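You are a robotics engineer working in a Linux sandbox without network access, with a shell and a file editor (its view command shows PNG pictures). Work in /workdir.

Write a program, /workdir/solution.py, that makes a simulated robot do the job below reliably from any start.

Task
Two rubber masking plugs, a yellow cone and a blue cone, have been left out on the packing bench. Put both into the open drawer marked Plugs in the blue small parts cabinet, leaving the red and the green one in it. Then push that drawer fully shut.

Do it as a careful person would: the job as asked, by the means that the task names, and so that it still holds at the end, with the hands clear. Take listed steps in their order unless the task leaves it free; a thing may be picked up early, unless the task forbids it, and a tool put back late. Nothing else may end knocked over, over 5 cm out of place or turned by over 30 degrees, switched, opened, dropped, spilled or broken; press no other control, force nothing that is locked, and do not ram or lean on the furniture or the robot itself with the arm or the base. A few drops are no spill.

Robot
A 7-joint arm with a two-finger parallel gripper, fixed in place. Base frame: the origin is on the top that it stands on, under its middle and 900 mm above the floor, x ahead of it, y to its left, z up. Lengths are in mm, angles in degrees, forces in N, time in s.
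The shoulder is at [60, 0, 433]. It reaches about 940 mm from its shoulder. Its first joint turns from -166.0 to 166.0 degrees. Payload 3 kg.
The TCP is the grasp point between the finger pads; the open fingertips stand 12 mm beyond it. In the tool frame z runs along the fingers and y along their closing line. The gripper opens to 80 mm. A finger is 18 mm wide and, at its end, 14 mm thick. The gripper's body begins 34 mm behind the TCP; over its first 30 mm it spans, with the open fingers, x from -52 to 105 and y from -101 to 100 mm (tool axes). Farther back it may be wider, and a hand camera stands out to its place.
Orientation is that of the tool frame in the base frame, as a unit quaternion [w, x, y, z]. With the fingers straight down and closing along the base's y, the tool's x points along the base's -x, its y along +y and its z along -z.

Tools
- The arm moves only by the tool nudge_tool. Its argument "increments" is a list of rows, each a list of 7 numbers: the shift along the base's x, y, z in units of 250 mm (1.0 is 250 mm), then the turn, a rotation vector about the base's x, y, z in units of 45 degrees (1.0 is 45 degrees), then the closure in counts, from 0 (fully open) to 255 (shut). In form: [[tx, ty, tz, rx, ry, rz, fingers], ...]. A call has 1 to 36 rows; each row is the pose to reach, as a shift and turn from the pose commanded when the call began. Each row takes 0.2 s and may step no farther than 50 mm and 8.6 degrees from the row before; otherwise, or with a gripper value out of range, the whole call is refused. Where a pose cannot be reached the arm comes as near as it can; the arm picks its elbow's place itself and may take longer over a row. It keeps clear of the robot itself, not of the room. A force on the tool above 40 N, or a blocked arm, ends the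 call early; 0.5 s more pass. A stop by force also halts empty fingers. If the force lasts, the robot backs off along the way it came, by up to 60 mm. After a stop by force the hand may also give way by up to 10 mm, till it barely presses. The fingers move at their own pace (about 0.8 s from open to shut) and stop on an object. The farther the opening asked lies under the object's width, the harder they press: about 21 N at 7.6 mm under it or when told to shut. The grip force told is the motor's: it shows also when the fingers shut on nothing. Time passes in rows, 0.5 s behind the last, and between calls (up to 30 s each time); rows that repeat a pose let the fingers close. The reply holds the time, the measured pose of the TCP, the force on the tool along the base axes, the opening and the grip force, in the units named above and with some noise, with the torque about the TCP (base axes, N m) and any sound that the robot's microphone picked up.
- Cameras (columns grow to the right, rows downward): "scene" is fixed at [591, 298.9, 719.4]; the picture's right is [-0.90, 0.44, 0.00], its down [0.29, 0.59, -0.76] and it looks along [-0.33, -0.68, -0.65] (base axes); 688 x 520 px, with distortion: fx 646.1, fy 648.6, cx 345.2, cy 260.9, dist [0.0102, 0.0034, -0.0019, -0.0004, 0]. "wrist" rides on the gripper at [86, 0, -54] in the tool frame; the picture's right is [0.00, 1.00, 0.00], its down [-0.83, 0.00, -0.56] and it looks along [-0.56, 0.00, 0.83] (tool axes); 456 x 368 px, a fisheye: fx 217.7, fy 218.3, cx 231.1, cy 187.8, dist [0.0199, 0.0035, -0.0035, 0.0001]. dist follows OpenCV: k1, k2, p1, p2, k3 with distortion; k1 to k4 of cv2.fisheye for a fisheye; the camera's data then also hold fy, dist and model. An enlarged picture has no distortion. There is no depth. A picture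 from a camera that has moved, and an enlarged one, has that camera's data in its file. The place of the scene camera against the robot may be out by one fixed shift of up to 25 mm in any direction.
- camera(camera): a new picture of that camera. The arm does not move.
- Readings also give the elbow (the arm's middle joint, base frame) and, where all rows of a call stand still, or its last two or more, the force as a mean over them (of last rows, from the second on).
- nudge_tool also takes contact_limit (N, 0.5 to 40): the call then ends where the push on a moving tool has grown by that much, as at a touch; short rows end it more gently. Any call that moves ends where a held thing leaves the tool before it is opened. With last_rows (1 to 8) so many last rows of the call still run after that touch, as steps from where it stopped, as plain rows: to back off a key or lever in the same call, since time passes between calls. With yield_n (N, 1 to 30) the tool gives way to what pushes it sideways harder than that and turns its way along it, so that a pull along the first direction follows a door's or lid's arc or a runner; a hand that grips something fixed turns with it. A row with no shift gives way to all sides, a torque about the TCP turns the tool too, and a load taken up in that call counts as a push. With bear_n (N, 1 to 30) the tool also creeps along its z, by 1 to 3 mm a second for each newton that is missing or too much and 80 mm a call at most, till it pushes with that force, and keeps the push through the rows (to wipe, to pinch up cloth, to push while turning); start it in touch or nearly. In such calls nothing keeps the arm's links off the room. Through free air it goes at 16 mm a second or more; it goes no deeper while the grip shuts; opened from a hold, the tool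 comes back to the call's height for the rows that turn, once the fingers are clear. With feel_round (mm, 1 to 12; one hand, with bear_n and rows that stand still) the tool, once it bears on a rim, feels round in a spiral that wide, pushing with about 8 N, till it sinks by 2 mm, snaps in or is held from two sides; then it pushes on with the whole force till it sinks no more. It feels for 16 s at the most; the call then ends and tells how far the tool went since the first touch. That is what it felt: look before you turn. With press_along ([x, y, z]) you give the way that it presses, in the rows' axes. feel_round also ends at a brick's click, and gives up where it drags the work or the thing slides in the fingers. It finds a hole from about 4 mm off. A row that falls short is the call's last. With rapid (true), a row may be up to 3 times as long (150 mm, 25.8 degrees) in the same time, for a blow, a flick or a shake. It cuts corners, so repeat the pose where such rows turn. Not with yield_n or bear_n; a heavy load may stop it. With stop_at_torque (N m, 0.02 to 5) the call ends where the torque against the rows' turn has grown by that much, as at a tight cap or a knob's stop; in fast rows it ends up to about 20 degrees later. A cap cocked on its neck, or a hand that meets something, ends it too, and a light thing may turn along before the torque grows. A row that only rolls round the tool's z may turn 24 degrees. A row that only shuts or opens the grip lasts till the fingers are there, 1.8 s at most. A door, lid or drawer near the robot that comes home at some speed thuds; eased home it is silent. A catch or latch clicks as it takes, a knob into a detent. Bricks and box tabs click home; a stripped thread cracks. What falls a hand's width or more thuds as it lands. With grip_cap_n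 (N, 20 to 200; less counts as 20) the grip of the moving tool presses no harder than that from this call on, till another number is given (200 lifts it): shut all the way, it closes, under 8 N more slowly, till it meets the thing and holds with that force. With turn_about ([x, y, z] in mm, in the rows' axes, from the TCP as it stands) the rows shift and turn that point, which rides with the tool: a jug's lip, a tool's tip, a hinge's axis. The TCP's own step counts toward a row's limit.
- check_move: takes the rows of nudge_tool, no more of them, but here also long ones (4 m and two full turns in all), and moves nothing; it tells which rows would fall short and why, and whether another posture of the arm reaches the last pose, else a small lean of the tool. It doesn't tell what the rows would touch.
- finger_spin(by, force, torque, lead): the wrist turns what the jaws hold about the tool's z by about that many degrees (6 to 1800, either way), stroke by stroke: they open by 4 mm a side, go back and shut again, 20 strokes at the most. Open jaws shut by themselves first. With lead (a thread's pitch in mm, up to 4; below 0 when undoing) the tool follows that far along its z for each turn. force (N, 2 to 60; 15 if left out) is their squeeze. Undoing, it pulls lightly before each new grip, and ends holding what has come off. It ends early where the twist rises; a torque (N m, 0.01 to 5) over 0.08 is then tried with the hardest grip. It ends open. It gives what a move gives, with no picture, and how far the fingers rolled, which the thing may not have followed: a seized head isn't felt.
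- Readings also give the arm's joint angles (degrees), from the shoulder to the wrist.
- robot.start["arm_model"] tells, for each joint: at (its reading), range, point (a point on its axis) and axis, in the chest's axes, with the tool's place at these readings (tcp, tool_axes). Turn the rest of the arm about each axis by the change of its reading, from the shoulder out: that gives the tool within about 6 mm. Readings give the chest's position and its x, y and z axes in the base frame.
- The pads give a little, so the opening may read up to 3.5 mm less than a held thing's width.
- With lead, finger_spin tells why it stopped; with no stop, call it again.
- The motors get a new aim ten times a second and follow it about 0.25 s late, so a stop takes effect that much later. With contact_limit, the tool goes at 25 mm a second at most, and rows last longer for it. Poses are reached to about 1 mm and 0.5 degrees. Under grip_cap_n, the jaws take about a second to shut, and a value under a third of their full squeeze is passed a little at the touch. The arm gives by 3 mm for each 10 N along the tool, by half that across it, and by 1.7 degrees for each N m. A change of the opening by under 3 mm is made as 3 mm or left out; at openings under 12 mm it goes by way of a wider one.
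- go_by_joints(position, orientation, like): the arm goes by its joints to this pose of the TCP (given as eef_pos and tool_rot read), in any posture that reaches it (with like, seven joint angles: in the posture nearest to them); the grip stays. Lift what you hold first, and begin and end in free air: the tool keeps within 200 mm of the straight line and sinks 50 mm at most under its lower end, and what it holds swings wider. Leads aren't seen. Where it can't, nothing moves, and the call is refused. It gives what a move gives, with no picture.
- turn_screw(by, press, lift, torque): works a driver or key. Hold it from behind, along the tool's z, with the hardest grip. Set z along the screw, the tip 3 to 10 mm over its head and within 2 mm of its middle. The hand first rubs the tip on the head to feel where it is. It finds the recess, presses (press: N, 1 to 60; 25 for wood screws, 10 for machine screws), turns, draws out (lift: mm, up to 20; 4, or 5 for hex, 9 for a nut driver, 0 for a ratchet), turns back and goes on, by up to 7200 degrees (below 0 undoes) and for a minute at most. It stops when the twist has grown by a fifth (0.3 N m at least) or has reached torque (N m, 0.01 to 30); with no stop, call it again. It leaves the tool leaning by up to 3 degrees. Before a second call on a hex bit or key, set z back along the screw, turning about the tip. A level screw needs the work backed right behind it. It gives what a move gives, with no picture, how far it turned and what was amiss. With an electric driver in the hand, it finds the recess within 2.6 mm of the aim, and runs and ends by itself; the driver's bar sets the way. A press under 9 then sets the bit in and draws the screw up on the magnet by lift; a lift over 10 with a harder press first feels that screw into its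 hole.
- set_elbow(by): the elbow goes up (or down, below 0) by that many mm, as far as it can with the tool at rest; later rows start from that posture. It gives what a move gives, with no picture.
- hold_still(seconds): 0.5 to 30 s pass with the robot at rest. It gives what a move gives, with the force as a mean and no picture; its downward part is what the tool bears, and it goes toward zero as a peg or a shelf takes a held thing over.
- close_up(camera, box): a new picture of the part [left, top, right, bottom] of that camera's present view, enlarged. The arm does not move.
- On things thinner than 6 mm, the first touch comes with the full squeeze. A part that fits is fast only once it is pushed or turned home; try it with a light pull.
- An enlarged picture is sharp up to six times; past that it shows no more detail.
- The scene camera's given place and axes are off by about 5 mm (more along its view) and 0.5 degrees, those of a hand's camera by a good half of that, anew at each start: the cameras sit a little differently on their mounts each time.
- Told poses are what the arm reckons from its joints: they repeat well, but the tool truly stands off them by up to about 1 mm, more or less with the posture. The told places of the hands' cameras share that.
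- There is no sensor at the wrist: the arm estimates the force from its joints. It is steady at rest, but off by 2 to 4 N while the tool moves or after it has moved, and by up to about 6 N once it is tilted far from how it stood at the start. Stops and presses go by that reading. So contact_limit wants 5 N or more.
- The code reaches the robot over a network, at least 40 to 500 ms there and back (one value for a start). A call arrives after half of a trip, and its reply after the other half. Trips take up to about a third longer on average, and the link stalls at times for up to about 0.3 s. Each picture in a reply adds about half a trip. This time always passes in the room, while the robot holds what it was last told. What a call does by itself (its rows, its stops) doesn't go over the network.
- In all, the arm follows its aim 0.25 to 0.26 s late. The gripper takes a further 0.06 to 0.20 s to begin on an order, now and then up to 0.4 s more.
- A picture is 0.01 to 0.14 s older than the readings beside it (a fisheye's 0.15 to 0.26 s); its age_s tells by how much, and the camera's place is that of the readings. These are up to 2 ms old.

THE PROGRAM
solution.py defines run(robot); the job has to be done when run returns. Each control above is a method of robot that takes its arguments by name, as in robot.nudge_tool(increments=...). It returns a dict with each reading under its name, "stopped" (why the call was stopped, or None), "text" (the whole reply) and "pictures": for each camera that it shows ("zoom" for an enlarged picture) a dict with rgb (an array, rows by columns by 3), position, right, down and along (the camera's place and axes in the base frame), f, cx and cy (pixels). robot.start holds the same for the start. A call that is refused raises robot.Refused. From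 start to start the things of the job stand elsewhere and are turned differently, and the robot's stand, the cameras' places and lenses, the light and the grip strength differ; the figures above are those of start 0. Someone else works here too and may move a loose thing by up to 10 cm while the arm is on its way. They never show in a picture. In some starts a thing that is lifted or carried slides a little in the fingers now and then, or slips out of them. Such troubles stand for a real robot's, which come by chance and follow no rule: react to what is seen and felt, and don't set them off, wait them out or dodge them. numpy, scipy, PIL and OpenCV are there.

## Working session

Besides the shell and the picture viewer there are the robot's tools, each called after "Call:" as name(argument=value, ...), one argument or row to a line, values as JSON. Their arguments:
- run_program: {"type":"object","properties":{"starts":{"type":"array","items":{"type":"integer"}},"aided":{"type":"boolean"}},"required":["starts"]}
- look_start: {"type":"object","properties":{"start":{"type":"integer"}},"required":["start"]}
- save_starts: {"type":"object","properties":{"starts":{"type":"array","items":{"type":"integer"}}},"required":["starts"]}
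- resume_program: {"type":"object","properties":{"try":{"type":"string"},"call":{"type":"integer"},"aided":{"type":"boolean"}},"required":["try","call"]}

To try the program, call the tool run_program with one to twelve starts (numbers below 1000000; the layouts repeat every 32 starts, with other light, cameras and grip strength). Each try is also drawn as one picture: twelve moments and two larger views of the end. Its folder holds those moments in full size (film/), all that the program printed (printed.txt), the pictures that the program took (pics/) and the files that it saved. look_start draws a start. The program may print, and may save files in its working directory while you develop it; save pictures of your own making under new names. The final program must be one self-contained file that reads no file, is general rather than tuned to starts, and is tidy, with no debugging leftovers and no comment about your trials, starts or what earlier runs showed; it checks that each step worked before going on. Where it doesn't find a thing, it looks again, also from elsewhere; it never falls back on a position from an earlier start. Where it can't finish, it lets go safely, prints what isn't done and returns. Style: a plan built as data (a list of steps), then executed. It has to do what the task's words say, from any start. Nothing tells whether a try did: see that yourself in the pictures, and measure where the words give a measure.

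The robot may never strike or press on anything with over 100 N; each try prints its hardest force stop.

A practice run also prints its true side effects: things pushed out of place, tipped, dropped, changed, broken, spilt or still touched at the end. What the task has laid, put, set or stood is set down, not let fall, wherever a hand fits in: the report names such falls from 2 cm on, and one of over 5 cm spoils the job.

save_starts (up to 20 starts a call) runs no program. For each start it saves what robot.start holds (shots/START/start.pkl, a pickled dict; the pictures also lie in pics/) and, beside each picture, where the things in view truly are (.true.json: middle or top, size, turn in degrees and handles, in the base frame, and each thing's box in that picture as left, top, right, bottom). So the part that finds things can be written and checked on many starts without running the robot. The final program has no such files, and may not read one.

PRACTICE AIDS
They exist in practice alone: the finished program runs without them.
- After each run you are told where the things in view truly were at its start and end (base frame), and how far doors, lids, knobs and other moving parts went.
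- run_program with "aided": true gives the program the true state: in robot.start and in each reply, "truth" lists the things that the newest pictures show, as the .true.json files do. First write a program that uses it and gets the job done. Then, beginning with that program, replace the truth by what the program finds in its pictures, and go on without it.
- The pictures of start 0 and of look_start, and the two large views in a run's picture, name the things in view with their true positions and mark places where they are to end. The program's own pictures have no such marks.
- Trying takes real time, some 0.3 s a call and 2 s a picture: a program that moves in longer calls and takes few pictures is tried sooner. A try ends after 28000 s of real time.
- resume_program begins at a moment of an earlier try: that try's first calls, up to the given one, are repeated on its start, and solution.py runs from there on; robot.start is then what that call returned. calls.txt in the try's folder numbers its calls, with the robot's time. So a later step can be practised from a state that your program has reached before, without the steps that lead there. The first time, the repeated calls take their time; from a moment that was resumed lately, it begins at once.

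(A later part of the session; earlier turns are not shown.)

```bash
cd /workdir; cat src/30_plan.py src/40_robot.py src/50_view.py
```

```text
# ---------------------------------------------------------------- finding ways for the arm

ROOMY, TRAVEL_GAP, TRAVEL_HEIGHT = 25.0, 18.0, 100.0


@dataclass(frozen=True)
class Way:
    """Postures to go through by the joints, then tool poses that lead on into a tight place."""
    room: Room
    route: np.ndarray
    p: np.ndarray
    R: np.ndarray
    gap: float
    merit: float
    choice: int


def way_out(room, q, straight=0.0):
    """Small steps from a tight posture to a roomy one, the first mm straight up. Gives postures and their gaps."""
    rng = np.random.default_rng(0)
    shifts = unit(np.vstack([UP, *(UP + lean * heading(room.cabinet.yaw + np.arange(0, 360, 45))
                                   for lean in (0.4, 1.2, 5))]))
    paths, cost, gaps = q[None, None], np.zeros(1), room.clearance(q[None])[:, None]
    for _ in range(60):
        p, R = tool_pose(paths[:, -1])
        if gaps[0, -1] >= ROOMY and p[0, 2] >= TRAVEL_HEIGHT:
            return paths[0], gaps[0]
        step = np.clip(gaps[0, -1] + 2, 5, 14)
        shift = np.vstack([shifts, shifts[rng.integers(len(shifts), size=45)]])
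        turn = np.vstack([0 * shifts, unit(rng.normal(size=(45, 3))) * step * 0.3])
        beam, move = grid(np.arange(len(p)), np.arange(1 if straight > 0 else len(shift))).astype(int).T
        straight -= step
        target = p[beam] + step * shift[move]
        q, ok = solve_joints(paths[beam, -1], target,
                             Rotation.from_rotvec(turn[move], degrees=True).as_matrix() @ R[beam], 3)
        gap = room.clearance(q)
        total = (cost[beam] + step * (3 * np.exp(-gap / 4) + 0.1 * (1 - shift[move, 2]))
                 + 0.4 * np.linalg.norm(turn[move], axis=1) + 2 * np.exp(-joint_room(q) / 3))
        keep = np.argsort(total - np.minimum(gap, ROOMY + 3) - 0.2 * target[:, 2])
        keep = keep[(ok & (gap > min(gaps[0, 0], 0) - 3))[keep]][:5]
        if not len(keep):
            break
        paths = np.concatenate([paths[beam[keep]], q[keep, None]], 1)
        cost, gaps = total[keep], np.c_[gaps[beam[keep]], gap[keep]]
    return paths[0], np.r_[gaps[0], -np.inf]


def waypoints(room):
    """Roomy postures over the bench."""
    rng = np.random.default_rng(0)
    u, v, z, yaw, pitch = rng.uniform([-300, 150, 120, 0, -35], [100, 320, 460, 360, 35], (260, 5)).T
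    q, _ = postures(room.cabinet.to_base(np.c_[u, v, z]), tool_axes(yaw, pitch), (-30, 0, 30))
    return rng.permutation(q[room.clearance(q) > ROOMY])[:300]


def joint_line_free(room, a, b):
    """Whether a move by the joints keeps its distance, its height and, with a load, stays over the bench."""
    q = np.linspace(a, b, 2 + int(np.abs(b - a).max() / 3))
    _, v, z = room.cabinet.local(tool_pose(q)[0]).T
    if z.min() < min(TRAVEL_HEIGHT, z[0], z[-1]) - 10 or (room.load and v.max() > max(330, v[0], v[-1])):
        return False
    gap = room.clearance(q)
    return gap.min() >= min(TRAVEL_GAP, gap[0] - 1, gap[-1] - 1)


def find_route(room, start, goal):
    """Postures that lead from start to goal by free joint moves, or None."""
    if joint_line_free(room, start, goal):
        return goal[None]
    nodes = np.vstack([start, goal, waypoints(room)])
    p = tool_pose(nodes)[0]
    length = (np.abs(nodes[:, None] - nodes).max(2) + 0.25 * np.linalg.norm(p[:, None] - p, axis=2) + 20)
    free = set()
    for _ in range(400):
        before = dijkstra(length, indices=1, return_predecessors=True)[1]
        if before[0] < 0:
            break
        chain = [0]
        while chain[-1] != 1:
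            chain.append(before[chain[-1]])
        for a, b in zip(chain, chain[1:]):
            if (a, b) not in free and not joint_line_free(room, nodes[a], nodes[b]):
                length[a, b] = length[b, a] = 0
                break
            free.add((a, b))
        else:
            return nodes[chain[1:]]
    return None


def rank_poses(room, p, R, cost, enough, near, hand=True):
    """Postures for the most promising poses, best first by gap (up to enough), cost and way from near."""
    hand = room.hand_clearance(p, R) if hand else np.full(len(p), enough)
    short = np.argsort(cost - np.minimum(hand, enough))[:350]
    q, pose = postures(p[short], R[short])
    pose = short[pose]
    gap = np.minimum(hand[pose], room.arm_clearance(q))
    merit = (np.minimum(gap, enough) + 0.02 * np.minimum(gap, 40) - cost[pose] - 0.02 * np.abs(q - near).max(1)
             - 4 * np.exp(-joint_room(q) / 6) - 0.02 * np.abs(q[:, 2]))
    order = np.argsort(-merit)
    return q[order], pose[order], gap[order], merit[order]


def find_way(room, start, ranked, least, straight=0.0):
    """The way to the best of the ranked postures that can be reached with a gap of least all along, or None."""
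    tried, best = [], None
    for q, pose, gap, merit in zip(*ranked):
        if len(tried) >= 10 or (best and merit < best.merit + 1):
            break
        if gap < least or any(np.abs(q - other).max() < 12 for other in tried):
            continue
        tried.append(q)
        path, gaps = way_out(room, q, straight)
        merit -= max(0, min(gap, gaps[0], 8) - gaps.min())
        route = find_route(room, start, path[-1]) if gaps.min() >= least else None
        if route is not None and not (best and best.merit > merit):
            best = Way(room, route, *tool_pose(path[::-1]), min(gap, gaps.min()), merit, pose)
    return best


# ---------------------------------------------------------------- driving the robot

TOUCH = 8.0


def counts(opening):
    return int(round(255 * (1 - opening / 80)))


class Arm:
    """The robot's controls in terms of poses. It keeps the trail by which it entered a tight place."""

    def __init__(self, robot):
        self.robot, self.reading, self.opening, self.trail = robot, robot.start, 80.0, []

    @property
    def p(self):
        return np.array(self.reading['eef_pos'], float)

    @property
    def R(self):
        return Rotation.from_quat(self.reading['tool_rot'], scalar_first=True).as_matrix()

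    @property
    def q(self):
        return np.array(self.reading['joint angles'], float)

    @property
    def width(self):
        return self.reading['grip_width']

    @property
    def holding(self):
        return self.opening == 0 and 9 < self.width < 32

    def follow(self, p, R, **limits):
        """Move the tool through poses that lie close together. Tells whether nothing stopped it."""
        for k in range(0, len(p), 30):
            shift = (np.asarray(p[k:k + 30]) - self.p) / 250
            turn = Rotation.from_matrix(np.asarray(R[k:k + 30]) @ self.R.T).as_rotvec(degrees=True) / 45
            rows = np.c_[shift, turn, np.full(len(shift), counts(self.opening))]
            self.reading = self.robot.nudge_tool(increments=rows.tolist(), **limits)
            if self.reading['stopped']:
                return False
        return True

    def move(self, p, step=20.0, **limits):
        line = np.linspace(self.p, p, 2 + int(np.linalg.norm(p - self.p) / step))[1:]
        return self.follow(line, [self.R] * len(line), **limits)

    def grip(self, *openings):
        """Take the jaws through these openings, with the arm at rest."""
        if openings != (self.opening,):
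            self.opening = openings[-1]
            rows = [[0, 0, 0, 0, 0, 0, counts(opening)] for opening in openings + openings[-1:] * 2]
            self.reading = self.robot.nudge_tool(increments=rows)

    def close(self):
        """Shut the jaws gently, so that a finger slides the plug to the middle rather than tipping it."""
        self.grip(*np.arange(self.opening - 4, 18, -4), 0.0)

    def travel(self, route):
        """Go through postures by the joints, in parts so short that the tool keeps to the planned line."""
        for goal in route:
            for q in np.linspace(self.q, goal, 2 + int(np.abs(goal - self.q)[:6].max() / 50))[1:]:
                p, R = tool_pose(q)
                orientation = Rotation.from_matrix(R[0]).as_quat(scalar_first=True)
                try:
                    self.reading = self.robot.go_by_joints(position=p[0].tolist(), orientation=orientation.tolist(),
                                                           like=q.tolist())
                except self.robot.Refused as refusal:
                    raise Setback(f'a move was refused ({refusal})') from None
                if self.reading['stopped']:
                    raise Setback(f"a move was stopped ({self.reading['stopped']})")

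    def enter(self, room, p, R):
        """Feel along poses into a tight place, a few at a time, as long as the links stay clear."""
        for k in range(0, len(p), 8):
            q = self.q[None]
            for pose in zip(p[k:k + 8], R[k:k + 8]):
                q, _ = solve_joints(q, *pose, 3)
                if room.arm_clearance(q)[0] < -ARM_RESERVE:
                    raise Setback('the arm has drifted into a posture that leaves no room')
            poses = [(self.p, self.R), *zip(p[k:k + 8], R[k:k + 8])]
            free = self.follow(p[k:k + 8], R[k:k + 8], contact_limit=TOUCH)
            self.trail += poses[:int(np.argmin([np.linalg.norm(pose[0] - self.p) for pose in poses]))]
            if not free:
                return False
        return True

    def leave(self):
        """Go back along the trail."""
        for _ in range(4):
            if not self.trail:
                return
            p, R = zip(*self.trail[::-1])
            if self.follow(p, R):
                self.trail = []
            else:
                del self.trail[len(p) - int(np.argmin(np.linalg.norm(np.array(p) - self.p, axis=1))):]
        raise Unfinished('the hand cannot get back out')


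# ---------------------------------------------------------------- pictures

def behind_box(eye, points, low, high):
    """Whether the box hides each point from the eye."""
    span = points - eye + 1e-9
    a, b = (np.array(low) - eye) / span, (np.array(high) - eye) / span
    enter, leave = np.minimum(a, b).max(-1), np.maximum(a, b).min(-1)
    return (enter < leave) & (leave > 0) & (enter < 1 - 5 / np.linalg.norm(span, axis=-1))


def sample(image, pixels):
    return map_coordinates(image, np.moveaxis(pixels[..., ::-1], -1, 0), order=1)


@dataclass(frozen=True)
class View:
    """A picture with its camera's place and, for the hand's camera, the tool's pose and the opening."""
    picture: dict
    eye: np.ndarray
    axes: np.ndarray
    hand: tuple = None

    @classmethod
    def of(cls, picture, hand=None):
        axes = Rotation.from_matrix([picture['right'], picture['down'], picture['along']]).as_matrix()
        return cls(picture, np.array(picture['position'], float), axes, hand)

    def remounted(self, mount):
        """The view with its camera shifted and turned along its own axes."""
        turn = Rotation.from_rotvec(mount[3:], degrees=True).as_matrix()
        return replace(self, eye=self.eye + mount[:3] @ self.axes, axes=turn @ self.axes)

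    @property
    def lens(self):
        p = self.picture
        return np.array([p['f'], p.get('fy', p['f'])]), np.array([p['cx'], p['cy']]), p.get('model') == 'fisheye'

    def stretch(self, radius):
        k = self.picture.get('dist', (0, 0))
        return 1 + k[0] * radius ** 2 + k[1] * radius ** 4 + (k[2] * radius ** 6 if self.lens[2] else 0)

    def project(self, points):
        focal, middle, fisheye = self.lens
        c = (points - self.eye) @ self.axes.T
        side = np.hypot(c[..., 0], c[..., 1]) + 1e-9
        angle = np.arctan2(side, c[..., 2])
        radius = np.minimum(angle, 1.5) if fisheye else np.tan(np.minimum(angle, 1.2))
        return c[..., :2] * (radius * self.stretch(radius) / side)[..., None] * focal + middle

    def rays(self, pixels):
        focal, middle, fisheye = self.lens
        flat = (pixels - middle) / focal
        radius = seen = np.linalg.norm(flat, axis=-1, keepdims=True) + 1e-9
        for _ in range(4):
            radius = seen / self.stretch(radius)
        angle = radius if fisheye else np.arctan(radius)
        return np.concatenate([flat / seen * np.sin(angle), np.cos(angle)], -1) @ self.axes

    def on_level(self, pixels, z):
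        rays = self.rays(pixels)
        return self.eye + rays * (z - self.eye[2]) / np.minimum(rays[..., 2:], -1e-3)

    def shows(self, points, room):
        """Whether each point is in the picture and not hidden by the robot, the cabinet or the clutter."""
        pixels, (_, middle, fisheye) = self.project(points), self.lens
        size = np.array(self.picture['rgb'].shape[1::-1])
        seen = ((pixels > 2) & (pixels < size - 3)).all(-1)
        if fisheye:
            seen &= np.linalg.norm(pixels - middle, axis=-1) < 0.51 * size[0]
        body = ((-900, -900, 0), (900, 0, CABINET_TOP))
        blinds = [(lambda x: x, [PLATE, ((-95, -75, 100), (130, 75, 480))]),
                  (room.cabinet.local, [body] + drawer_boxes(room.cabinet.slide))]
        blinds += [(block.local, [block.box]) for block in room.clutter]
        if self.hand:
            p, R, half = self.hand[0], self.hand[1], self.hand[2] / 2
            blinds.append((lambda x: (x - p) @ R, [((-26, -104, -120), (24, 104, -31)),
                                                   ((-12, half - 3, -34), (12, half + 27, 14)),
                                                   ((-12, -half - 27, -34), (12, 3 - half, 14))]))
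        for into, boxes in blinds:
            eye, ends = into(self.eye), into(points)
            for box in boxes:
                seen &= ~behind_box(eye, ends, *box)
        return seen

    def logs(self, blur):
        return np.log(cv2.GaussianBlur(self.picture['rgb'].astype(np.float32), (0, 0), blur) + 4)

    def tints(self, room):
        """Red and blue against green for each pixel, as logarithms, less those of the bench."""
        logs = self.logs(0.8)
        tints = logs[..., ::2] - logs[..., 1:2]
        bench = room.cabinet.to_base(grid(np.arange(-400, 150, 10), np.arange(50, 340, 10), [0]))
        x, y = self.project(bench[self.shows(bench, room)]).astype(int).T
        tints -= np.median(tints[y, x] if len(x) > 30 else tints.reshape(-1, 2), 0)
        return tints[..., 0], tints[..., 1]
```

```bash
cd /workdir; cat src/80_moves.py src/90_job.py
```

```text
# ---------------------------------------------------------------- choosing grasps, places and pushes

SQUARE = 18.0       # A plug taken with no more pitch than this can go straight into the drawer.
NARROW, WIDE, HELD = 38.0, 80.0, 19.0
TIGHTEST = -2.0


def grasp_poses(plug, x):
    """Poses and costs for rows of yaw, pitch, roll and the shifts back, along the pads and along the closing line."""
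    yaw, pitch, roll, back, along, aside = x.T
    R = tool_axes(yaw, pitch, roll)
    p = (plug.centre + 4 * UP - R[..., 2] * (4 + back[:, None]) + R[..., 0] * along[:, None]
         + unit(R[..., 1] * [1, 1, 0]) * aside[:, None])
    cost = np.abs(x[:, 1:]) @ [0.05, 0.15, 0.35, 0.6, 0.1] + 3 * (np.abs(pitch) > SQUARE)
    return p, R, cost + plug.lying * 14 * np.abs(R[..., 1] @ plug.axis)


def rank_grasps(room, plug, opening, near):
    """Search the grasps of a plug: the plain ones first, then, where those are tight, all that can hold it."""
    rng = np.random.default_rng(0)
    room = replace(room, openings=tuple(np.arange(opening, HELD, -14)) + (HELD,))
    bound = np.array([720, 70, 25, 5, 4, max(0, opening / 2 - 16) * (opening > NARROW)])
    x = grid(np.arange(0, 360, 7.5) + room.cabinet.yaw % 7.5, np.arange(-60, 46, 15), [0], [0], [0], [0])
    for spread in (1, 0.8, 0.6, 0.4, 0.3, 0):
        q, pose, gap, merit = ranked = rank_poses(room, *grasp_poses(plug, x), 13, near)
        if not spread or (len(gap) and gap[0] >= 11):
            return ranked[:3] + (merit - 2.5 * (opening > NARROW),)
        best = x[pose[np.sort(np.unique(pose, return_index=True)[1])[:25]]]
        fresh = rng.uniform(-bound, bound, (5000 if spread == 1 else 1000, 6))
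        varied = best.repeat(30, 0) + rng.normal(size=(30 * len(best), 6)) * spread * [7, 6, 5, 2, 1.5, 6]
        x = np.clip(np.vstack([best, varied, fresh]), -bound, bound)


def plan_grasp(room, plug, start):
    """The best way to a grasp. With wide jaws the hand may stand off to a side, and one finger draws the plug in."""
    ways = []
    for opening in (NARROW, WIDE):
        ranked = rank_grasps(room, plug, opening, start)
        way = find_way(replace(room, plugs=room.plugs + (plug,), openings=(opening,)), start, ranked, TIGHTEST)
        if way:
            ways.append(way)
            if way.gap >= 7:
                break
    return max(ways, key=lambda way: way.merit, default=None)


def held_plug(plug, p, R):
    """The plug in the tool frame, once the jaws have centred it."""
    axis = plug.axis @ R
    return Plug((plug.centre - p) @ R * [1, 0, 1], unit(axis * [1, abs(axis[1]) > 0.8, 1]))


def resting_height(load, R):
    """How far the TCP is over the floor when the load rests on it."""
    return -(load.rims() @ R[..., 2, :].T).min(0)


def plan_stowing(room, start, avoid):
    """The way to a place in the drawer. Only the strip behind the panel leaves room for the hand."""
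    cabinet, R = room.cabinet, tool_axes(room.cabinet.yaw + 90)
    z = max(DRAWER_FLOOR + resting_height(room.load, R), 40.5)
    reach = WALL_IN - 26.5 - room.openings[0] / 2
    spots = grid(np.linspace(-reach, reach, 13), np.arange(92, cabinet.slide - 26), [z])
    p = cabinet.to_base(spots)
    own = np.vstack([finger_balls(*room.openings), room.load.balls()])
    other = np.vstack([plug.balls() for plug in room.plugs] + [(0, 0, 1e4, 0)])
    apart = np.linalg.norm((p[:, None] + own[:, :3] @ R.T)[:, :, None] - other[:, :3], axis=-1)
    apart = (apart - own[:, 3:] - other[:, 3]).min((1, 2))
    cost = -np.minimum(apart, 7) - 0.15 * np.abs(spots[:, 0]) + 0.15 * np.abs(spots[:, 1] - 98)
    for place in avoid:
        cost += 10 * (np.linalg.norm((p - place)[:, :2], axis=1) < 6)
    bare = replace(room, plugs=())
    if not len(p):
        return None
    ranked = rank_poses(bare, p[[cost.argmin()]], R[None], np.zeros(1), 15, start, hand=False)
    return find_way(bare, start, ranked, TIGHTEST, straight=80)


def plan_relay(room, open_slide, start, pitch):
    """The way to set the load down where it can be taken again with the fingers straight down."""
    cabinet = replace(room.cabinet, slide=open_slide)
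    u, v, yaw = grid(np.arange(-280, 120, 20), np.arange(150, 310, 20), np.arange(0, 360, 45)).T
    places = cabinet.to_base(np.c_[u, v, 0 * u + 21])
    far = 0.02 * np.linalg.norm(places - tool_pose(start)[0], axis=1) + 0.02 * np.abs(v - 200)
    pose = rank_poses(replace(room, cabinet=cabinet, load=None, openings=(NARROW,)), places,
                      tool_axes(cabinet.yaw + yaw), far, 18, start)[1]
    spots = pose // 8
    spots = spots[np.sort(np.unique(spots, return_index=True)[1])[:14]] * 8
    rank, yaw = grid(np.arange(len(spots)), np.arange(0, 360, 15)).T
    R = tool_axes(cabinet.yaw + yaw, pitch)
    p = places[spots[rank.astype(int)]] * [1, 1, 0] - R @ room.load.centre * [1, 1, 0]
    p[:, 2] = resting_height(room.load, R)
    return find_way(room, start, rank_poses(room, p, R, 0.2 * rank, 13, start), TIGHTEST, straight=15)


def plan_slide(room, start, target):
    """The way to the handle's bar, to push or draw it with shut fingers; and the TCP's v at the end of that."""
    cabinet = room.cabinet
    way = np.sign(target - cabinet.slide)
    steep = grid([-12, 0, 12], [90, 270], [-25, -15, 0, 15, 25])
    flat = grid([-12, 0, 12], np.arange(225, 316, 15), [-52, -57, -62, -68])
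    u, yaw, pitch = (steep if way > 0 else np.vstack([steep, flat])).T
    R = tool_axes(cabinet.yaw + yaw, pitch)
    z = BAR_Z + np.where(pitch < -40, 17 * np.cos(np.radians(pitch)), 3)
    balls = finger_balls(0)
    tips = balls[:, :3] @ R.transpose(0, 2, 1) @ cabinet.axes
    chord = (balls[:, 3] + BAR_RADIUS) ** 2 - (tips[..., 2] + z[:, None] - BAR_Z) ** 2
    v = BAR_OUT - way * np.where(chord > 0, way * tips[..., 1] + np.sqrt(np.abs(chord)), 0).max(1)
    q, pose = postures(cabinet.to_base(np.c_[u, v + target, z]), R)
    gap = np.full(len(q), np.inf)
    for slide in np.linspace(target, cabinet.slide - way * (3 if way > 0 else 8), 10):
        q, ok = solve_joints(q, cabinet.to_base(np.c_[u, v + slide, z])[pose], R[pose], 4)
        moved = replace(room, cabinet=replace(cabinet, slide=np.clip(slide, *sorted([target, cabinet.slide]))),
                        handle=False)
        gap = np.minimum(gap, np.where(ok, np.minimum(moved.clearance(q), 2 * joint_room(q)), -99))
    merit = (np.minimum(gap, 13) - 0.05 * np.abs(yaw[pose] % 180 - 90) - 0.1 * np.abs(u[pose])
             - 0.02 * np.abs(q - start).max(1))
    order = np.argsort(-merit)
    found = find_way(room, start, (q[order], pose[order], gap[order], merit[order]), 0)
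    return found, (v[found.choice] + target if found else None)


# ---------------------------------------------------------------- the job

# Places to look from: u, v and z of the TCP, the camera's side as a turn from u, and the pitch.
OVERVIEW, FRONT, INSIDE = (-50, 250, 410, 90, 5), (-20, 200, 190, 90, 0), (0, 160, 170, 270, -19)
SURVEY = [FRONT, (-130, 210, 230, 180, 0), INSIDE, (-90, 210, 230, 0, 10)]
SEARCH = [(-150, 150, 140, 0, 15), (-200, 230, 330, 90, -10), (-130, 260, 150, 45, 15), (-220, 170, 300, 270, -20),
          (90, 220, 230, 135, 0), (60, 240, 240, 20, 0)]
LOOSE, KEPT = ('blue', 'yellow'), ('red', 'green')
OPEN, EASED = 130.0, 66.0
PUSH, ATTEMPTS = 30.0, 14


class Job:
    """The steps of the job, and what has been seen so far."""

    def __init__(self, robot):
        self.robot, self.arm = robot, Arm(robot)
        self.cabinet, self.mount, self.clutter = None, np.zeros(6), ()
        self.plugs, self.sightings = {}, {}

    def room(self, without=None, **changes):
        plugs = tuple(plug for colour, plug in self.plugs.items() if colour != without)
        return replace(Room(self.cabinet, self.clutter, plugs), **changes)

    def stowed(self, colour):
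        return colour in self.plugs and self.cabinet.holds(self.plugs[colour].centre)

    # Looking

    def snapshot(self):
        picture = self.robot.camera(camera='wrist')['pictures']['wrist']
        return View.of(picture, (self.arm.p, self.arm.R, self.arm.width))

    def go_to(self, station, room):
        """Take the hand to a place to look from, or as near to it as there is room."""
        change = grid([0, -50, 50, 120], [0, 40, 80], [0, 50, 100], [0, -20, 20, -40, 40], [0, -15, 15])
        x, cabinet = change + station, room.cabinet
        ranked = rank_poses(room, cabinet.to_base(x[:, :3]), tool_axes(cabinet.yaw + x[:, 3], x[:, 4]),
                            np.abs(change) @ [0.05, 0.05, 0.05, 0.15, 0.1], 35, self.arm.q)
        way = find_way(room, self.arm.q, ranked, ROOMY)
        if not way:
            raise Setback('there is no way to a place to look from')
        self.arm.travel(way.route)

    def view_from(self, station):
        self.go_to(station, self.room())
        self.arm.grip(WIDE)
        return self.snapshot()

    def notice(self, view):
        """Bring the places of the plugs up to date with a new view."""
        view, room = view.remounted(self.mount), self.room()
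        tints = view.tints(room)
        for colour, test in COLOURS.items():
            seen, known = sight_plugs(view, room, test(*tints)), self.plugs.get(colour)
            same = [s for s in seen if known and s.agrees(known.centre)]
            if known and not same and not view.shows(known.rims(), room).all():
                continue
            if not seen:
                self.forget(colour)
                continue
            newest = (same or seen)[0]
            earlier = self.sightings.get(colour, []) if same else []
            self.sightings[colour] = [newest] + earlier[:3]
            self.plugs[colour] = fit_plug(self.sightings[colour], room)

    def forget(self, colour):
        self.plugs.pop(colour, None)
        self.sightings.pop(colour, None)

    def survey(self, views=()):
        """Look from all sides: fit the cabinet, box the clutter and find the plugs anew."""
        views = [*views, *map(self.view_from, SURVEY)]
        cabinet, mount, share = fit_cabinet(views, self.cabinet, self.mount)
        if share < 0.35:
            raise Setback('the cabinet does not match the pictures')
        true = [view.remounted(mount) for view in views]
        slide = measure_slide(true, cabinet)
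        if abs(slide - cabinet.slide) > 3:
            cabinet, mount, _ = fit_cabinet(views, replace(cabinet, slide=slide), mount)
        self.cabinet, self.mount, self.clutter = cabinet, mount, find_clutter(true, cabinet)
        self.plugs, self.sightings = {}, {}
        for view in views:
            self.notice(view)

    def search(self, colour):
        if colour not in self.plugs:
            self.survey()
        for station in SEARCH:
            if colour not in self.plugs:
                self.notice(self.view_from(station))
        if colour not in self.plugs:
            raise Unfinished(f'the {colour} plug is nowhere to be seen')
        return self.plugs[colour]

    def confirm(self, colour, plug):
        """Look once more, and make sure that the plug and the things round it are where the plan has them."""
        view = self.snapshot()
        self.notice(view)
        now = self.plugs.get(colour)
        if not now or np.linalg.norm((now.centre - plug.centre)[:2]) > 3 or (now.lying and abs(now.axis @ plug.axis) < 0.9):
            raise Setback(f'the {colour} plug is not where it was')

    # Handling

    def approach(self, way, opening):
        self.arm.travel(way.route)
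        self.arm.grip(opening)

    def pick(self, colour, way):
        """Take the plug by the planned way and lift it. Gives the plug as it sits in the hand."""
        arm, plug = self.arm, self.plugs[colour]
        self.approach(way, way.room.openings[0])
        self.confirm(colour, plug)
        near = max(1, int((np.linalg.norm(way.p - way.p[-1], axis=1) > 38).sum()))
        free = arm.enter(way.room, way.p[:near], way.R[:near])
        self.confirm(colour, plug)
        if not (free and arm.enter(way.room, way.p[near:], way.R[near:])) and np.linalg.norm(arm.p - way.p[-1]) > 4:
            raise Setback(f'the hand met something on its way to the {colour} plug')
        load = held_plug(self.plugs[colour], arm.p, arm.R)
        self.sightings.pop(colour, None)
        arm.close()
        arm.leave()
        self.forget(colour)
        self.check_hold(colour)
        return load

    def check_hold(self, colour):
        if not self.arm.holding:
            raise Setback(f'the {colour} plug is not between the fingers')

    def set_down(self, colour, way, slack):
        """Lower the plug by the planned way and let go, if it stops within slack of the end. Tells whether it did."""
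        arm = self.arm
        arm.travel(way.route)
        self.check_hold(colour)
        arm.enter(way.room, way.p, way.R)
        self.check_hold(colour)
        down = np.linalg.norm(arm.p - way.p[-1]) < slack
        if down:
            load = way.room.load
            self.plugs[colour] = Plug(way.p[-1] + way.R[-1] @ load.centre, way.R[-1] @ load.axis)
            arm.grip(arm.width + 6)
        arm.leave()
        return down

    def put_down(self, colour, load, pitch):
        """Set the held plug in the drawer if grasp and drawer allow it, else on a free part of the bench."""
        tried = []
        for slack in (4, 10, 17):
            room = self.room(load=load, openings=(self.arm.width + 6,))
            direct = abs(pitch) <= SQUARE and self.cabinet.slide > OPEN - 4
            way = plan_stowing(room, self.arm.q, tried) if direct else plan_relay(room, OPEN, self.arm.q, pitch)
            if way and self.set_down(colour, way, slack):
                return direct
            tried += [way.p[-1]] if way else []
        raise Setback(f'the {colour} plug could not be set down')

    def slide_drawer(self, target):
        """Push or draw the drawer by its handle, then look how far it stands out."""
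        arm, cabinet = self.arm, self.cabinet
        way, end = plan_slide(self.room(openings=(0.0,)), arm.q, target)
        if not way:
            raise Setback("there is no way to the drawer's handle")
        self.approach(way, 0.0)
        if not arm.enter(way.room, way.p, way.R) and np.linalg.norm(arm.p - way.p[-1]) > 6:
            raise Setback("the hand met something on its way to the drawer's handle")
        out = cabinet.axes[:, 1]
        goal = end + (-7 if target == 0 else np.sign(target - cabinet.slide))
        first = arm.p
        arm.move(first + out * (goal - cabinet.local(first)[1]), step=5, contact_limit=PUSH)
        moved = cabinet.local(arm.p)[1] - end + target - cabinet.slide
        self.shift_drawer(np.clip(cabinet.slide + moved, 0, DRAWER_TRAVEL))
        if abs(arm.R[2, 2]) > 0.8:
            arm.move(arm.p - out * np.sign(moved) * 4)
            arm.trail = [(p + out * (cabinet.local(arm.p)[1] - cabinet.local(first)[1]), R) for p, R in arm.trail]
        else:
            arm.move(first)
        arm.leave()
        view = self.view_from(FRONT).remounted(self.mount)
        self.shift_drawer(measure_slide([view], self.cabinet))

    def shift_drawer(self, slide):
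        """Note that the drawer, with all that lies in it, now stands out by slide."""
        shift = self.cabinet.axes[:, 1] * (slide - self.cabinet.slide)
        for colour in filter(self.stowed, list(self.plugs)):
            self.plugs[colour] = replace(self.plugs[colour], centre=self.plugs[colour].centre + shift)
            self.sightings.pop(colour, None)
        self.cabinet = replace(self.cabinet, slide=slide)

    def let_go(self):
        """Get the hand empty and out of any tight place; a held plug is first lowered to the bench."""
        arm = self.arm
        arm.leave()
        if arm.holding:
            way = plan_relay(self.room(load=Plug(np.array([0, 0, 8.0]), -UP), openings=(NARROW,)), OPEN, arm.q, 0)
            if way:
                arm.travel(way.route)
                arm.enter(way.room, way.p, way.R)
            arm.grip(NARROW)
            arm.leave()

    # The steps

    def find_cabinet(self):
        arm = self.arm
        arm.move(np.r_[arm.p[:2], 480], step=40)
        guess, _ = spot_cabinet(View.of(self.robot.camera(camera='scene')['pictures']['scene']))
        for swing in (0, 40, -40, 80, -80):
            turned = Frame(0, 0, swing).to_base([guess.x, guess.y, 0])
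            self.go_to(OVERVIEW, Room(Cabinet(*turned[:2], guess.yaw + swing, guess.slide)))
            view = self.snapshot()
            self.cabinet, strength = spot_cabinet(view)
            if strength > 95:
                return self.survey([view])
        raise Setback('the cabinet with its open drawer is not in view')

    def stow(self, colour):
        """Fetch the plug and put it down, till a look shows it in the drawer."""
        plug = self.search(colour)
        if self.stowed(colour):
            return True
        room = self.room(colour)
        way = plan_grasp(replace(room, cabinet=replace(self.cabinet, slide=OPEN)), plug, self.arm.q)
        slide = OPEN
        if not way or way.gap < 4:
            eased = plan_grasp(replace(room, cabinet=replace(self.cabinet, slide=EASED)), plug, self.arm.q)
            if eased and (not way or eased.gap > way.gap + 4):
                way, slide = eased, EASED
        if not way:
            raise Setback(f'the hand has no room to take the {colour} plug')
        if abs(slide - self.cabinet.slide) > 4:
            self.slide_drawer(slide)
            return False
        load = self.pick(colour, way)
        if self.put_down(colour, load, np.degrees(np.arcsin(-way.R[-1, 2, 0]))):
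            self.forget(colour)
            self.notice(self.view_from(INSIDE))
        return False

    def shut(self):
        self.slide_drawer(0)
        return bool(self.cabinet.slide < 2.5)


PLAN = [
    ('find the cabinet and the plugs', Job.find_cabinet, ()),
    ('put the blue plug into the drawer', Job.stow, ('blue',)),
    ('put the yellow plug into the drawer', Job.stow, ('yellow',)),
    ('push the drawer shut', Job.shut, ()),
]


def carry_out(job, step, args):
    """Repeat a step till it reports that its aim is reached."""
    trouble = 'it did not get there'
    for _ in range(ATTEMPTS):
        try:
            if step(job, *args) is not False:
                return
        except Setback as setback:
            trouble = setback
            print(f'  setback: {setback}')
            job.let_go()
    raise Unfinished(trouble)


def run(robot):
    job = Job(robot)
    for done, (name, step, args) in enumerate(PLAN):
        try:
            carry_out(job, step, args)
            print(f'done: {name}')
        except Unfinished as reason:
            print(f"not done ({reason}): {'; '.join(name for name, _, _ in PLAN[done:])}")
            job.let_go()
            return
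```

```bash
cd /workdir; cat src/60_cabinet.py src/70_things.py
```

```text
# ---------------------------------------------------------------- finding the cabinet

GAP, RIM, STEP, BAR, OUTLINE = range(5)


def cabinet_lines():
    """Points on the cabinet's lines: place at slide 0, the axis along the line, its kind, whether it slides."""
    lines = [((-560, 0, 10.8 + ROW * k), (400, 0, 10.8 + ROW * k), GAP, 0) for k in (1, 2, 3)]
    lines += [((COLUMN * k, 0, 100 if abs(k) < 1 else 20), (COLUMN * k, 0, 345), GAP, 0) for k in np.arange(-2.5, 2)]
    lines += [((-560, 0, z), (400, 0, z), OUTLINE, 0) for z in (6, CABINET_TOP - 3)]
    lines += [((-PANEL_HALF + 5, -2, PANEL_TOP), (PANEL_HALF - 5, -2, PANEL_TOP), RIM, 1),
              ((-PANEL_HALF + 5, 0, PANEL_FOOT), (PANEL_HALF - 5, 0, PANEL_FOOT), STEP, 1),
              ((-24, BAR_OUT, BAR_Z), (24, BAR_OUT, BAR_Z), BAR, 1)]
    for side in (-1, 1):
        wall = side * (WALL_IN + WALL_OUT) / 2
        lines += [((wall, -115, WALL_TOP), (wall, -12, WALL_TOP), RIM, 1),
                  ((side * PANEL_HALF, -2, PANEL_FOOT + 4), (side * PANEL_HALF, -2, PANEL_TOP - 4), STEP, 1),
                  ((side * BAR_HALF, 6, BAR_Z), (side * BAR_HALF, 22, BAR_Z), BAR, 1)]
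    rows = []
    for a, b, kind, slides in lines:
        span = np.subtract(b, a)
        rows += [(*p, span.argmax(), kind, slides) for p in np.linspace(a, b, 2 + int(span.max() / (6 if slides else 14)))]
    rows = np.array(rows)
    return rows[:, :3], rows[:, 3].astype(int), rows[:, 4].astype(int), rows[:, 5] > 0


LINE_POINTS, LINE_AXIS, LINE_KIND, LINE_SLIDES = cabinet_lines()


def edge_planes(view):
    """For each pixel: how sharp an edge it shows, its ray, and the normal of the plane through edge and eye."""
    logs = view.logs(0.9)
    gx, gy = cv2.Sobel(logs, -1, 1, 0) / 8, cv2.Sobel(logs, -1, 0, 1) / 8
    xx, xy, yy = (cv2.GaussianBlur((a * b).mean(2), (0, 0), 1.6) for a, b in ((gx, gx), (gx, gy), (gy, gy)))
    angle = np.arctan2(2 * xy, xx - yy) / 2
    sharp = np.sqrt(np.maximum(np.hypot(xx - yy, 2 * xy) - 0.4 * (xx + yy), 0))
    pixels = np.dstack(np.meshgrid(np.arange(logs.shape[1]), np.arange(logs.shape[0])))
    rays = view.rays(pixels)
    normals = unit(np.cross(rays, view.rays(pixels + np.dstack([-np.sin(angle), np.cos(angle)]))))
    return sharp / (sharp + 0.03), rays, normals


def fit_to_line(rays, normals, direction, slack):
    return np.exp(-(normals @ direction) ** 2 / np.maximum(1 - (rays @ direction) ** 2, 1e-3) / slack ** 2)


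def spot_cabinet(view):
    """Search one picture for the cabinet by its lines. Gives the best match and its strength."""
    sharp, rays, normals = edge_planes(view)
    strong = (sharp > 0.45) & (fit_to_line(rays, normals, UP, 0.1) < 0.3)
    yaws = np.arange(0, 180, 0.5)
    votes = fit_to_line(rays[strong][::3], normals[strong][::3], heading(yaws).T, 0.04).sum(0)
    peak = yaws[(votes + 0.5 * np.roll(votes, 180)).argmax()]
    lifts = [0] if view.hand else np.arange(-30, 31, 5)
    best = (-np.inf, None)
    for yaw in peak + np.arange(0, 360, 90):
        frame = Frame(0, 0, yaw)
        maps = [(sharp * fit_to_line(rays, normals, d, 0.2)).astype(np.float32) for d in frame.axes.T]
        maps = [cv2.GaussianBlur(m, (0, 0), 1.5) - cv2.GaussianBlur(m, (0, 0), 12) for m in maps]

        def match(points, axis, shifts):
            pixels = view.project(frame.to_base(points + shifts[:, None])).astype(np.float32)
            return sum(cv2.remap(maps[k], pixels[:, axis == k], None, cv2.INTER_LINEAR).sum(1) for k in set(axis))

        eye = frame.local(view.eye)
        depths = grid([frame.local(view.on_level(view.lens[1], 100))[0]], np.arange(-700, min(-80, eye[1] - 30), 4), lifts)
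        if not len(depths):
            continue
        rows = (LINE_AXIS == 0) & ~LINE_SLIDES
        depths = depths[np.argsort(-match(LINE_POINTS[rows], LINE_AXIS[rows], depths))[:3 + 2 * len(lifts)]]
        shifts = (depths[:, None] + grid(np.arange(-500, 500, 5), [0], [0])).reshape(-1, 3)
        fixed = match(LINE_POINTS[~LINE_SLIDES], LINE_AXIS[~LINE_SLIDES], shifts)
        for slide in np.arange(110, DRAWER_TRAVEL, 10):
            total = fixed + 1.5 * match(LINE_POINTS[LINE_SLIDES], LINE_AXIS[LINE_SLIDES], shifts + [0, slide, 0])
            if total.max() > best[0]:
                best = total.max(), Cabinet(*frame.to_base(shifts[total.argmax()])[:2], yaw, slide)
    return best[1], best[0]


def line_points(cabinet):
    return cabinet.to_base(LINE_POINTS + np.outer(LINE_SLIDES, [0, cabinet.slide, 0]))


def line_responses(view, cabinet, offsets):
    """How much the picture looks like each point's line at offsets across it; and the pixels and directions."""
    points, grey = line_points(cabinet), view.logs(0.7).mean(2)
    at = view.project(points)
    along = unit(view.project(points + cabinet.axes.T[LINE_AXIS]) - at)
    across = along[:, ::-1] * [1, -1]
    scale = (view.lens[0][0] / np.linalg.norm(points - view.eye, axis=1))[:, None]

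    def profile(aside):
        pixels = at[:, None] + across[:, None] * (offsets + aside)[..., None]
        return sum(sample(grey, pixels + k * along[:, None]) for k in (-1.5, 0, 1.5)) / 3

    def step(aside):
        return np.abs(profile(aside + 1) - profile(aside - 1))

    middle, left, right = (profile(k * (2.5 * scale + 1.2)) for k in (0, -1, 1))
    kinds = [np.minimum(left, right) - middle, middle - np.maximum(left, right), step(0 * scale),
             np.sqrt(step(BAR_RADIUS * scale) * step(-BAR_RADIUS * scale)), 0 * middle]
    return np.choose(LINE_KIND[:, None], kinds) * view.shows(points, Room(cabinet))[:, None], at, across


def fit_cabinet(views, cabinet, mount):
    """Fit the cabinet and the mount of the hand's camera to the lines in the views. Also gives the share matched."""
    x = np.r_[cabinet.x, cabinet.y, cabinet.yaw, cabinet.slide, mount]
    prior, doubt = np.r_[x[:4], np.zeros(6)], np.array([30, 30, 5, 30, 1.5, 1.5, 1.5, 0.15, 0.15, 0.15])
    for reach in (6, 4, 2.5, 2):
        offsets, marks = np.arange(-reach, reach + 0.1, 0.25), []
        for view in views:
            response, at, across = line_responses(view.remounted(x[4:]), Cabinet(*x[:4]), offsets)
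            peak = response.argmax(1)
            good = (response.max(1) > 0.08) & (peak > 0) & (peak < len(offsets) - 1)
            marks.append((view, good, (at + across * offsets[peak, None])[good], across[good]))

        def misfit(x):
            points = line_points(Cabinet(*x[:4]))
            return np.concatenate([((view.remounted(x[4:]).project(points[good]) - seen) * across).sum(1)
                                   for view, good, seen, across in marks] + [(x - prior) / doubt * 0.4])

        fit = least_squares(misfit, x, loss='soft_l1', f_scale=0.4)
        x = fit.x
    cabinet = Cabinet(*x[:4])
    expected = sum((view.shows(line_points(cabinet), Room(cabinet)) & (LINE_KIND != OUTLINE)).sum() for view in views)
    return cabinet, x[4:], (np.abs(fit.fun[:-10]) < 0.8).sum() / max(expected, 100)


def measure_slide(views, cabinet):
    """How far the drawer stands out, by the lines of its panel and handle."""
    front = LINE_SLIDES & (LINE_POINTS[:, 1] > -5)

    def match(slide):
        return sum(np.clip(line_responses(view, replace(cabinet, slide=slide), np.zeros(1))[0][front], 0, 0.4).sum()
                   for view in views)

    coarse = max(np.arange(0, DRAWER_TRAVEL + 1, 2), key=match)
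    return max(coarse + np.arange(-2, 2.1, 0.5), key=match)


# ---------------------------------------------------------------- finding plugs and clutter

COLOURS = {
    'yellow': lambda red, blue: (blue < -0.65) & (red > -0.3) & (red < -0.35 * blue),
    'blue': lambda red, blue: (blue - red > 0.6) & (blue > 0.25),
    'red': lambda red, blue: (red > 0.5) & (blue > -0.45 * red),
    'green': lambda red, blue: (red < -0.45) & (blue < 0.15),
}
BENCH_LOW, BENCH_HIGH = np.array([-560, 5]), np.array([200, 385])
COMPASS = heading(np.arange(0, 360, 22.5))[:, :2]


@dataclass(frozen=True)
class Sighting:
    """A blob of a plug's colour: its pixels, and the plug's middle if it rests on the bench or in the drawer."""
    view: View
    pixels: np.ndarray
    place: np.ndarray
    floor: float

    def agrees(self, p):
        ray = unit(self.place - self.view.eye)
        return np.linalg.norm(np.cross(p - self.view.eye, ray)) < 11


def blobs(mask, least):
    count, labels, stats, _ = cv2.connectedComponentsWithStats(mask.astype(np.uint8))
    return [np.argwhere(labels == k)[:, ::-1] for k in range(1, count) if stats[k, cv2.CC_STAT_AREA] >= least]


def sight_plugs(view, room, mask):
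    """The blobs of the mask that can be a plug by their place and size, the likeliest first."""
    found = []
    for pixels in blobs(mask, 12):
        for floor in (DRAWER_FLOOR, 0.0):
            place = view.on_level(pixels.mean(0), floor + PLUG_HEIGHT / 2)
            local = room.cabinet.local(place)[:2]
            on_bench = (BENCH_LOW < local).all() and (local < BENCH_HIGH).all() and not room.cabinet.holds(place)
            if not (room.cabinet.holds(place) if floor else on_bench):
                continue
            rims = Plug(place, UP).rims()
            outline = cv2.convexHull(view.project(rims).astype(np.float32))
            size = len(pixels) / max(cv2.contourArea(outline), 1)
            if 0.2 < size < 1.8 and view.shows(np.vstack([rims, place]), room).mean() > 0.2:
                found.append((abs(np.log(size)), Sighting(view, pixels, place, floor)))
                break
    return [sighting for _, sighting in sorted(found, key=lambda f: f[0])]


def outline_misfit(points, view, pixels):
    """How far the outline of the points overshoots the pixels, in each direction of the picture."""
    return (view.project(points) @ COMPASS.T).max(0) - (pixels @ COMPASS.T).max(0) - 0.5


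def outline_shown(points, view, room):
    """The directions in which nothing cuts the outline of the points."""
    outer = points[(view.project(points) @ COMPASS.T).argmax(0)]
    return view.shows(outer + 3 * unit(outer - points.mean(0)) * [1, 1, 0], room)


def fit_plug(sightings, room):
    """Fit a standing, an upturned and a lying cone to the sightings, and take the one that fits best."""
    first, fits = sightings[0], []
    slope = (PLUG_FOOT - PLUG_TIP) / PLUG_HEIGHT

    def standing(x):
        return Plug(np.r_[x[:2], first.floor + PLUG_HEIGHT / 2], UP)

    def upturned(x):
        return replace(standing(x), axis=-UP)

    def lying(x):
        return Plug(np.r_[x[:2], first.floor + (PLUG_FOOT + PLUG_TIP) / 2], unit(heading(x[3]) - slope * UP))

    for shape, turn, doubt in [(standing, 0, 1), (upturned, 0, 2)] + [(lying, turn, 1.7) for turn in range(0, 360, 90)]:
        x = np.r_[first.place[:2], 0, turn]
        for _ in range(2):
            shown = [outline_shown(shape(x).rims(), s.view, room) for s in sightings]

            def misfit(x):
                rims = shape(x).rims()
                return np.concatenate([(outline_misfit(rims, s.view, s.pixels) - x[2])[use]
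                                       for s, use in zip(sightings, shown)]
                                      + [[x[2] - 0.3, (x[3] - turn) / 500], (x[:2] - first.place[:2]) / 15])

            fit = least_squares(misfit, x, loss='cauchy', f_scale=0.8, x_scale=[1, 1, 0.5, 10], max_nfev=25)
            x = fit.x
        fits.append((doubt * (fit.cost / len(fit.fun) + 0.04), shape(x)))
    return min(fits, key=lambda f: f[0])[1]


def brown_mask(view, room):
    """Where the view shows card and packing paper, with tape and highlights filled in."""
    red, blue = view.tints(room)
    plugs = np.uint8(COLOURS['yellow'](red, blue) | COLOURS['red'](red, blue))
    brown = (cv2.GaussianBlur(red - blue, (0, 0), 0.8) > 0.17) & (red > 0.04) & (cv2.dilate(plugs, np.ones((7, 7))) == 0)
    mask = np.zeros(brown.shape, np.uint8)
    for pixels in blobs(cv2.morphologyEx(np.uint8(brown), cv2.MORPH_OPEN, np.ones((3, 3))), 60):
        cv2.fillConvexPoly(mask, cv2.convexHull(pixels.astype(np.int32)), 1)
    return mask


def find_clutter(views, cabinet):
    """Carve the space over the bench by the brown patches in the views, and box what is left."""
    room, cell = Room(cabinet), 3.0
    masks = [brown_mask(view, room) for view in views]
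    us, vs = np.arange(-480, 460, cell), np.arange(10, 420, cell)
    floor = cabinet.to_base(grid(us, vs, [0]))
    height, left = np.zeros(len(floor)), np.arange(len(floor))
    for z in np.arange(8, 130, 3):
        points, votes, carved = floor[left] + z * UP, 0, False
        for view, mask in zip(views, masks):
            shown, brown = view.shows(points, room), sample(mask, view.project(points)) > 0
            votes, carved = votes + (shown & brown), carved | (shown & ~brown)
        left = left[~carved & (votes > 0)]
        height[left] = z
    height, blocks = height.reshape(len(us), len(vs)), []
    for cells in blobs(cv2.morphologyEx(np.uint8(height > 15), cv2.MORPH_OPEN, np.ones((5, 5))), 150):
        tops = np.sort(height[cells[:, 1], cells[:, 0]])[::-1]
        top = tops[(tops * np.arange(len(tops)) ** 1.5).argmax()]
        cells = cells[height[cells[:, 1], cells[:, 0]] >= top]
        corners = cabinet.to_base(np.c_[us[cells[:, 1]], vs[cells[:, 0]], 0 * cells[:, 0]])[:, :2]
        (x, y), (length, width), yaw = cv2.minAreaRect(np.float32(corners))
        blocks.append(Block(x, y, yaw, length + cell, width + cell, top))
    return tuple(blocks)
```

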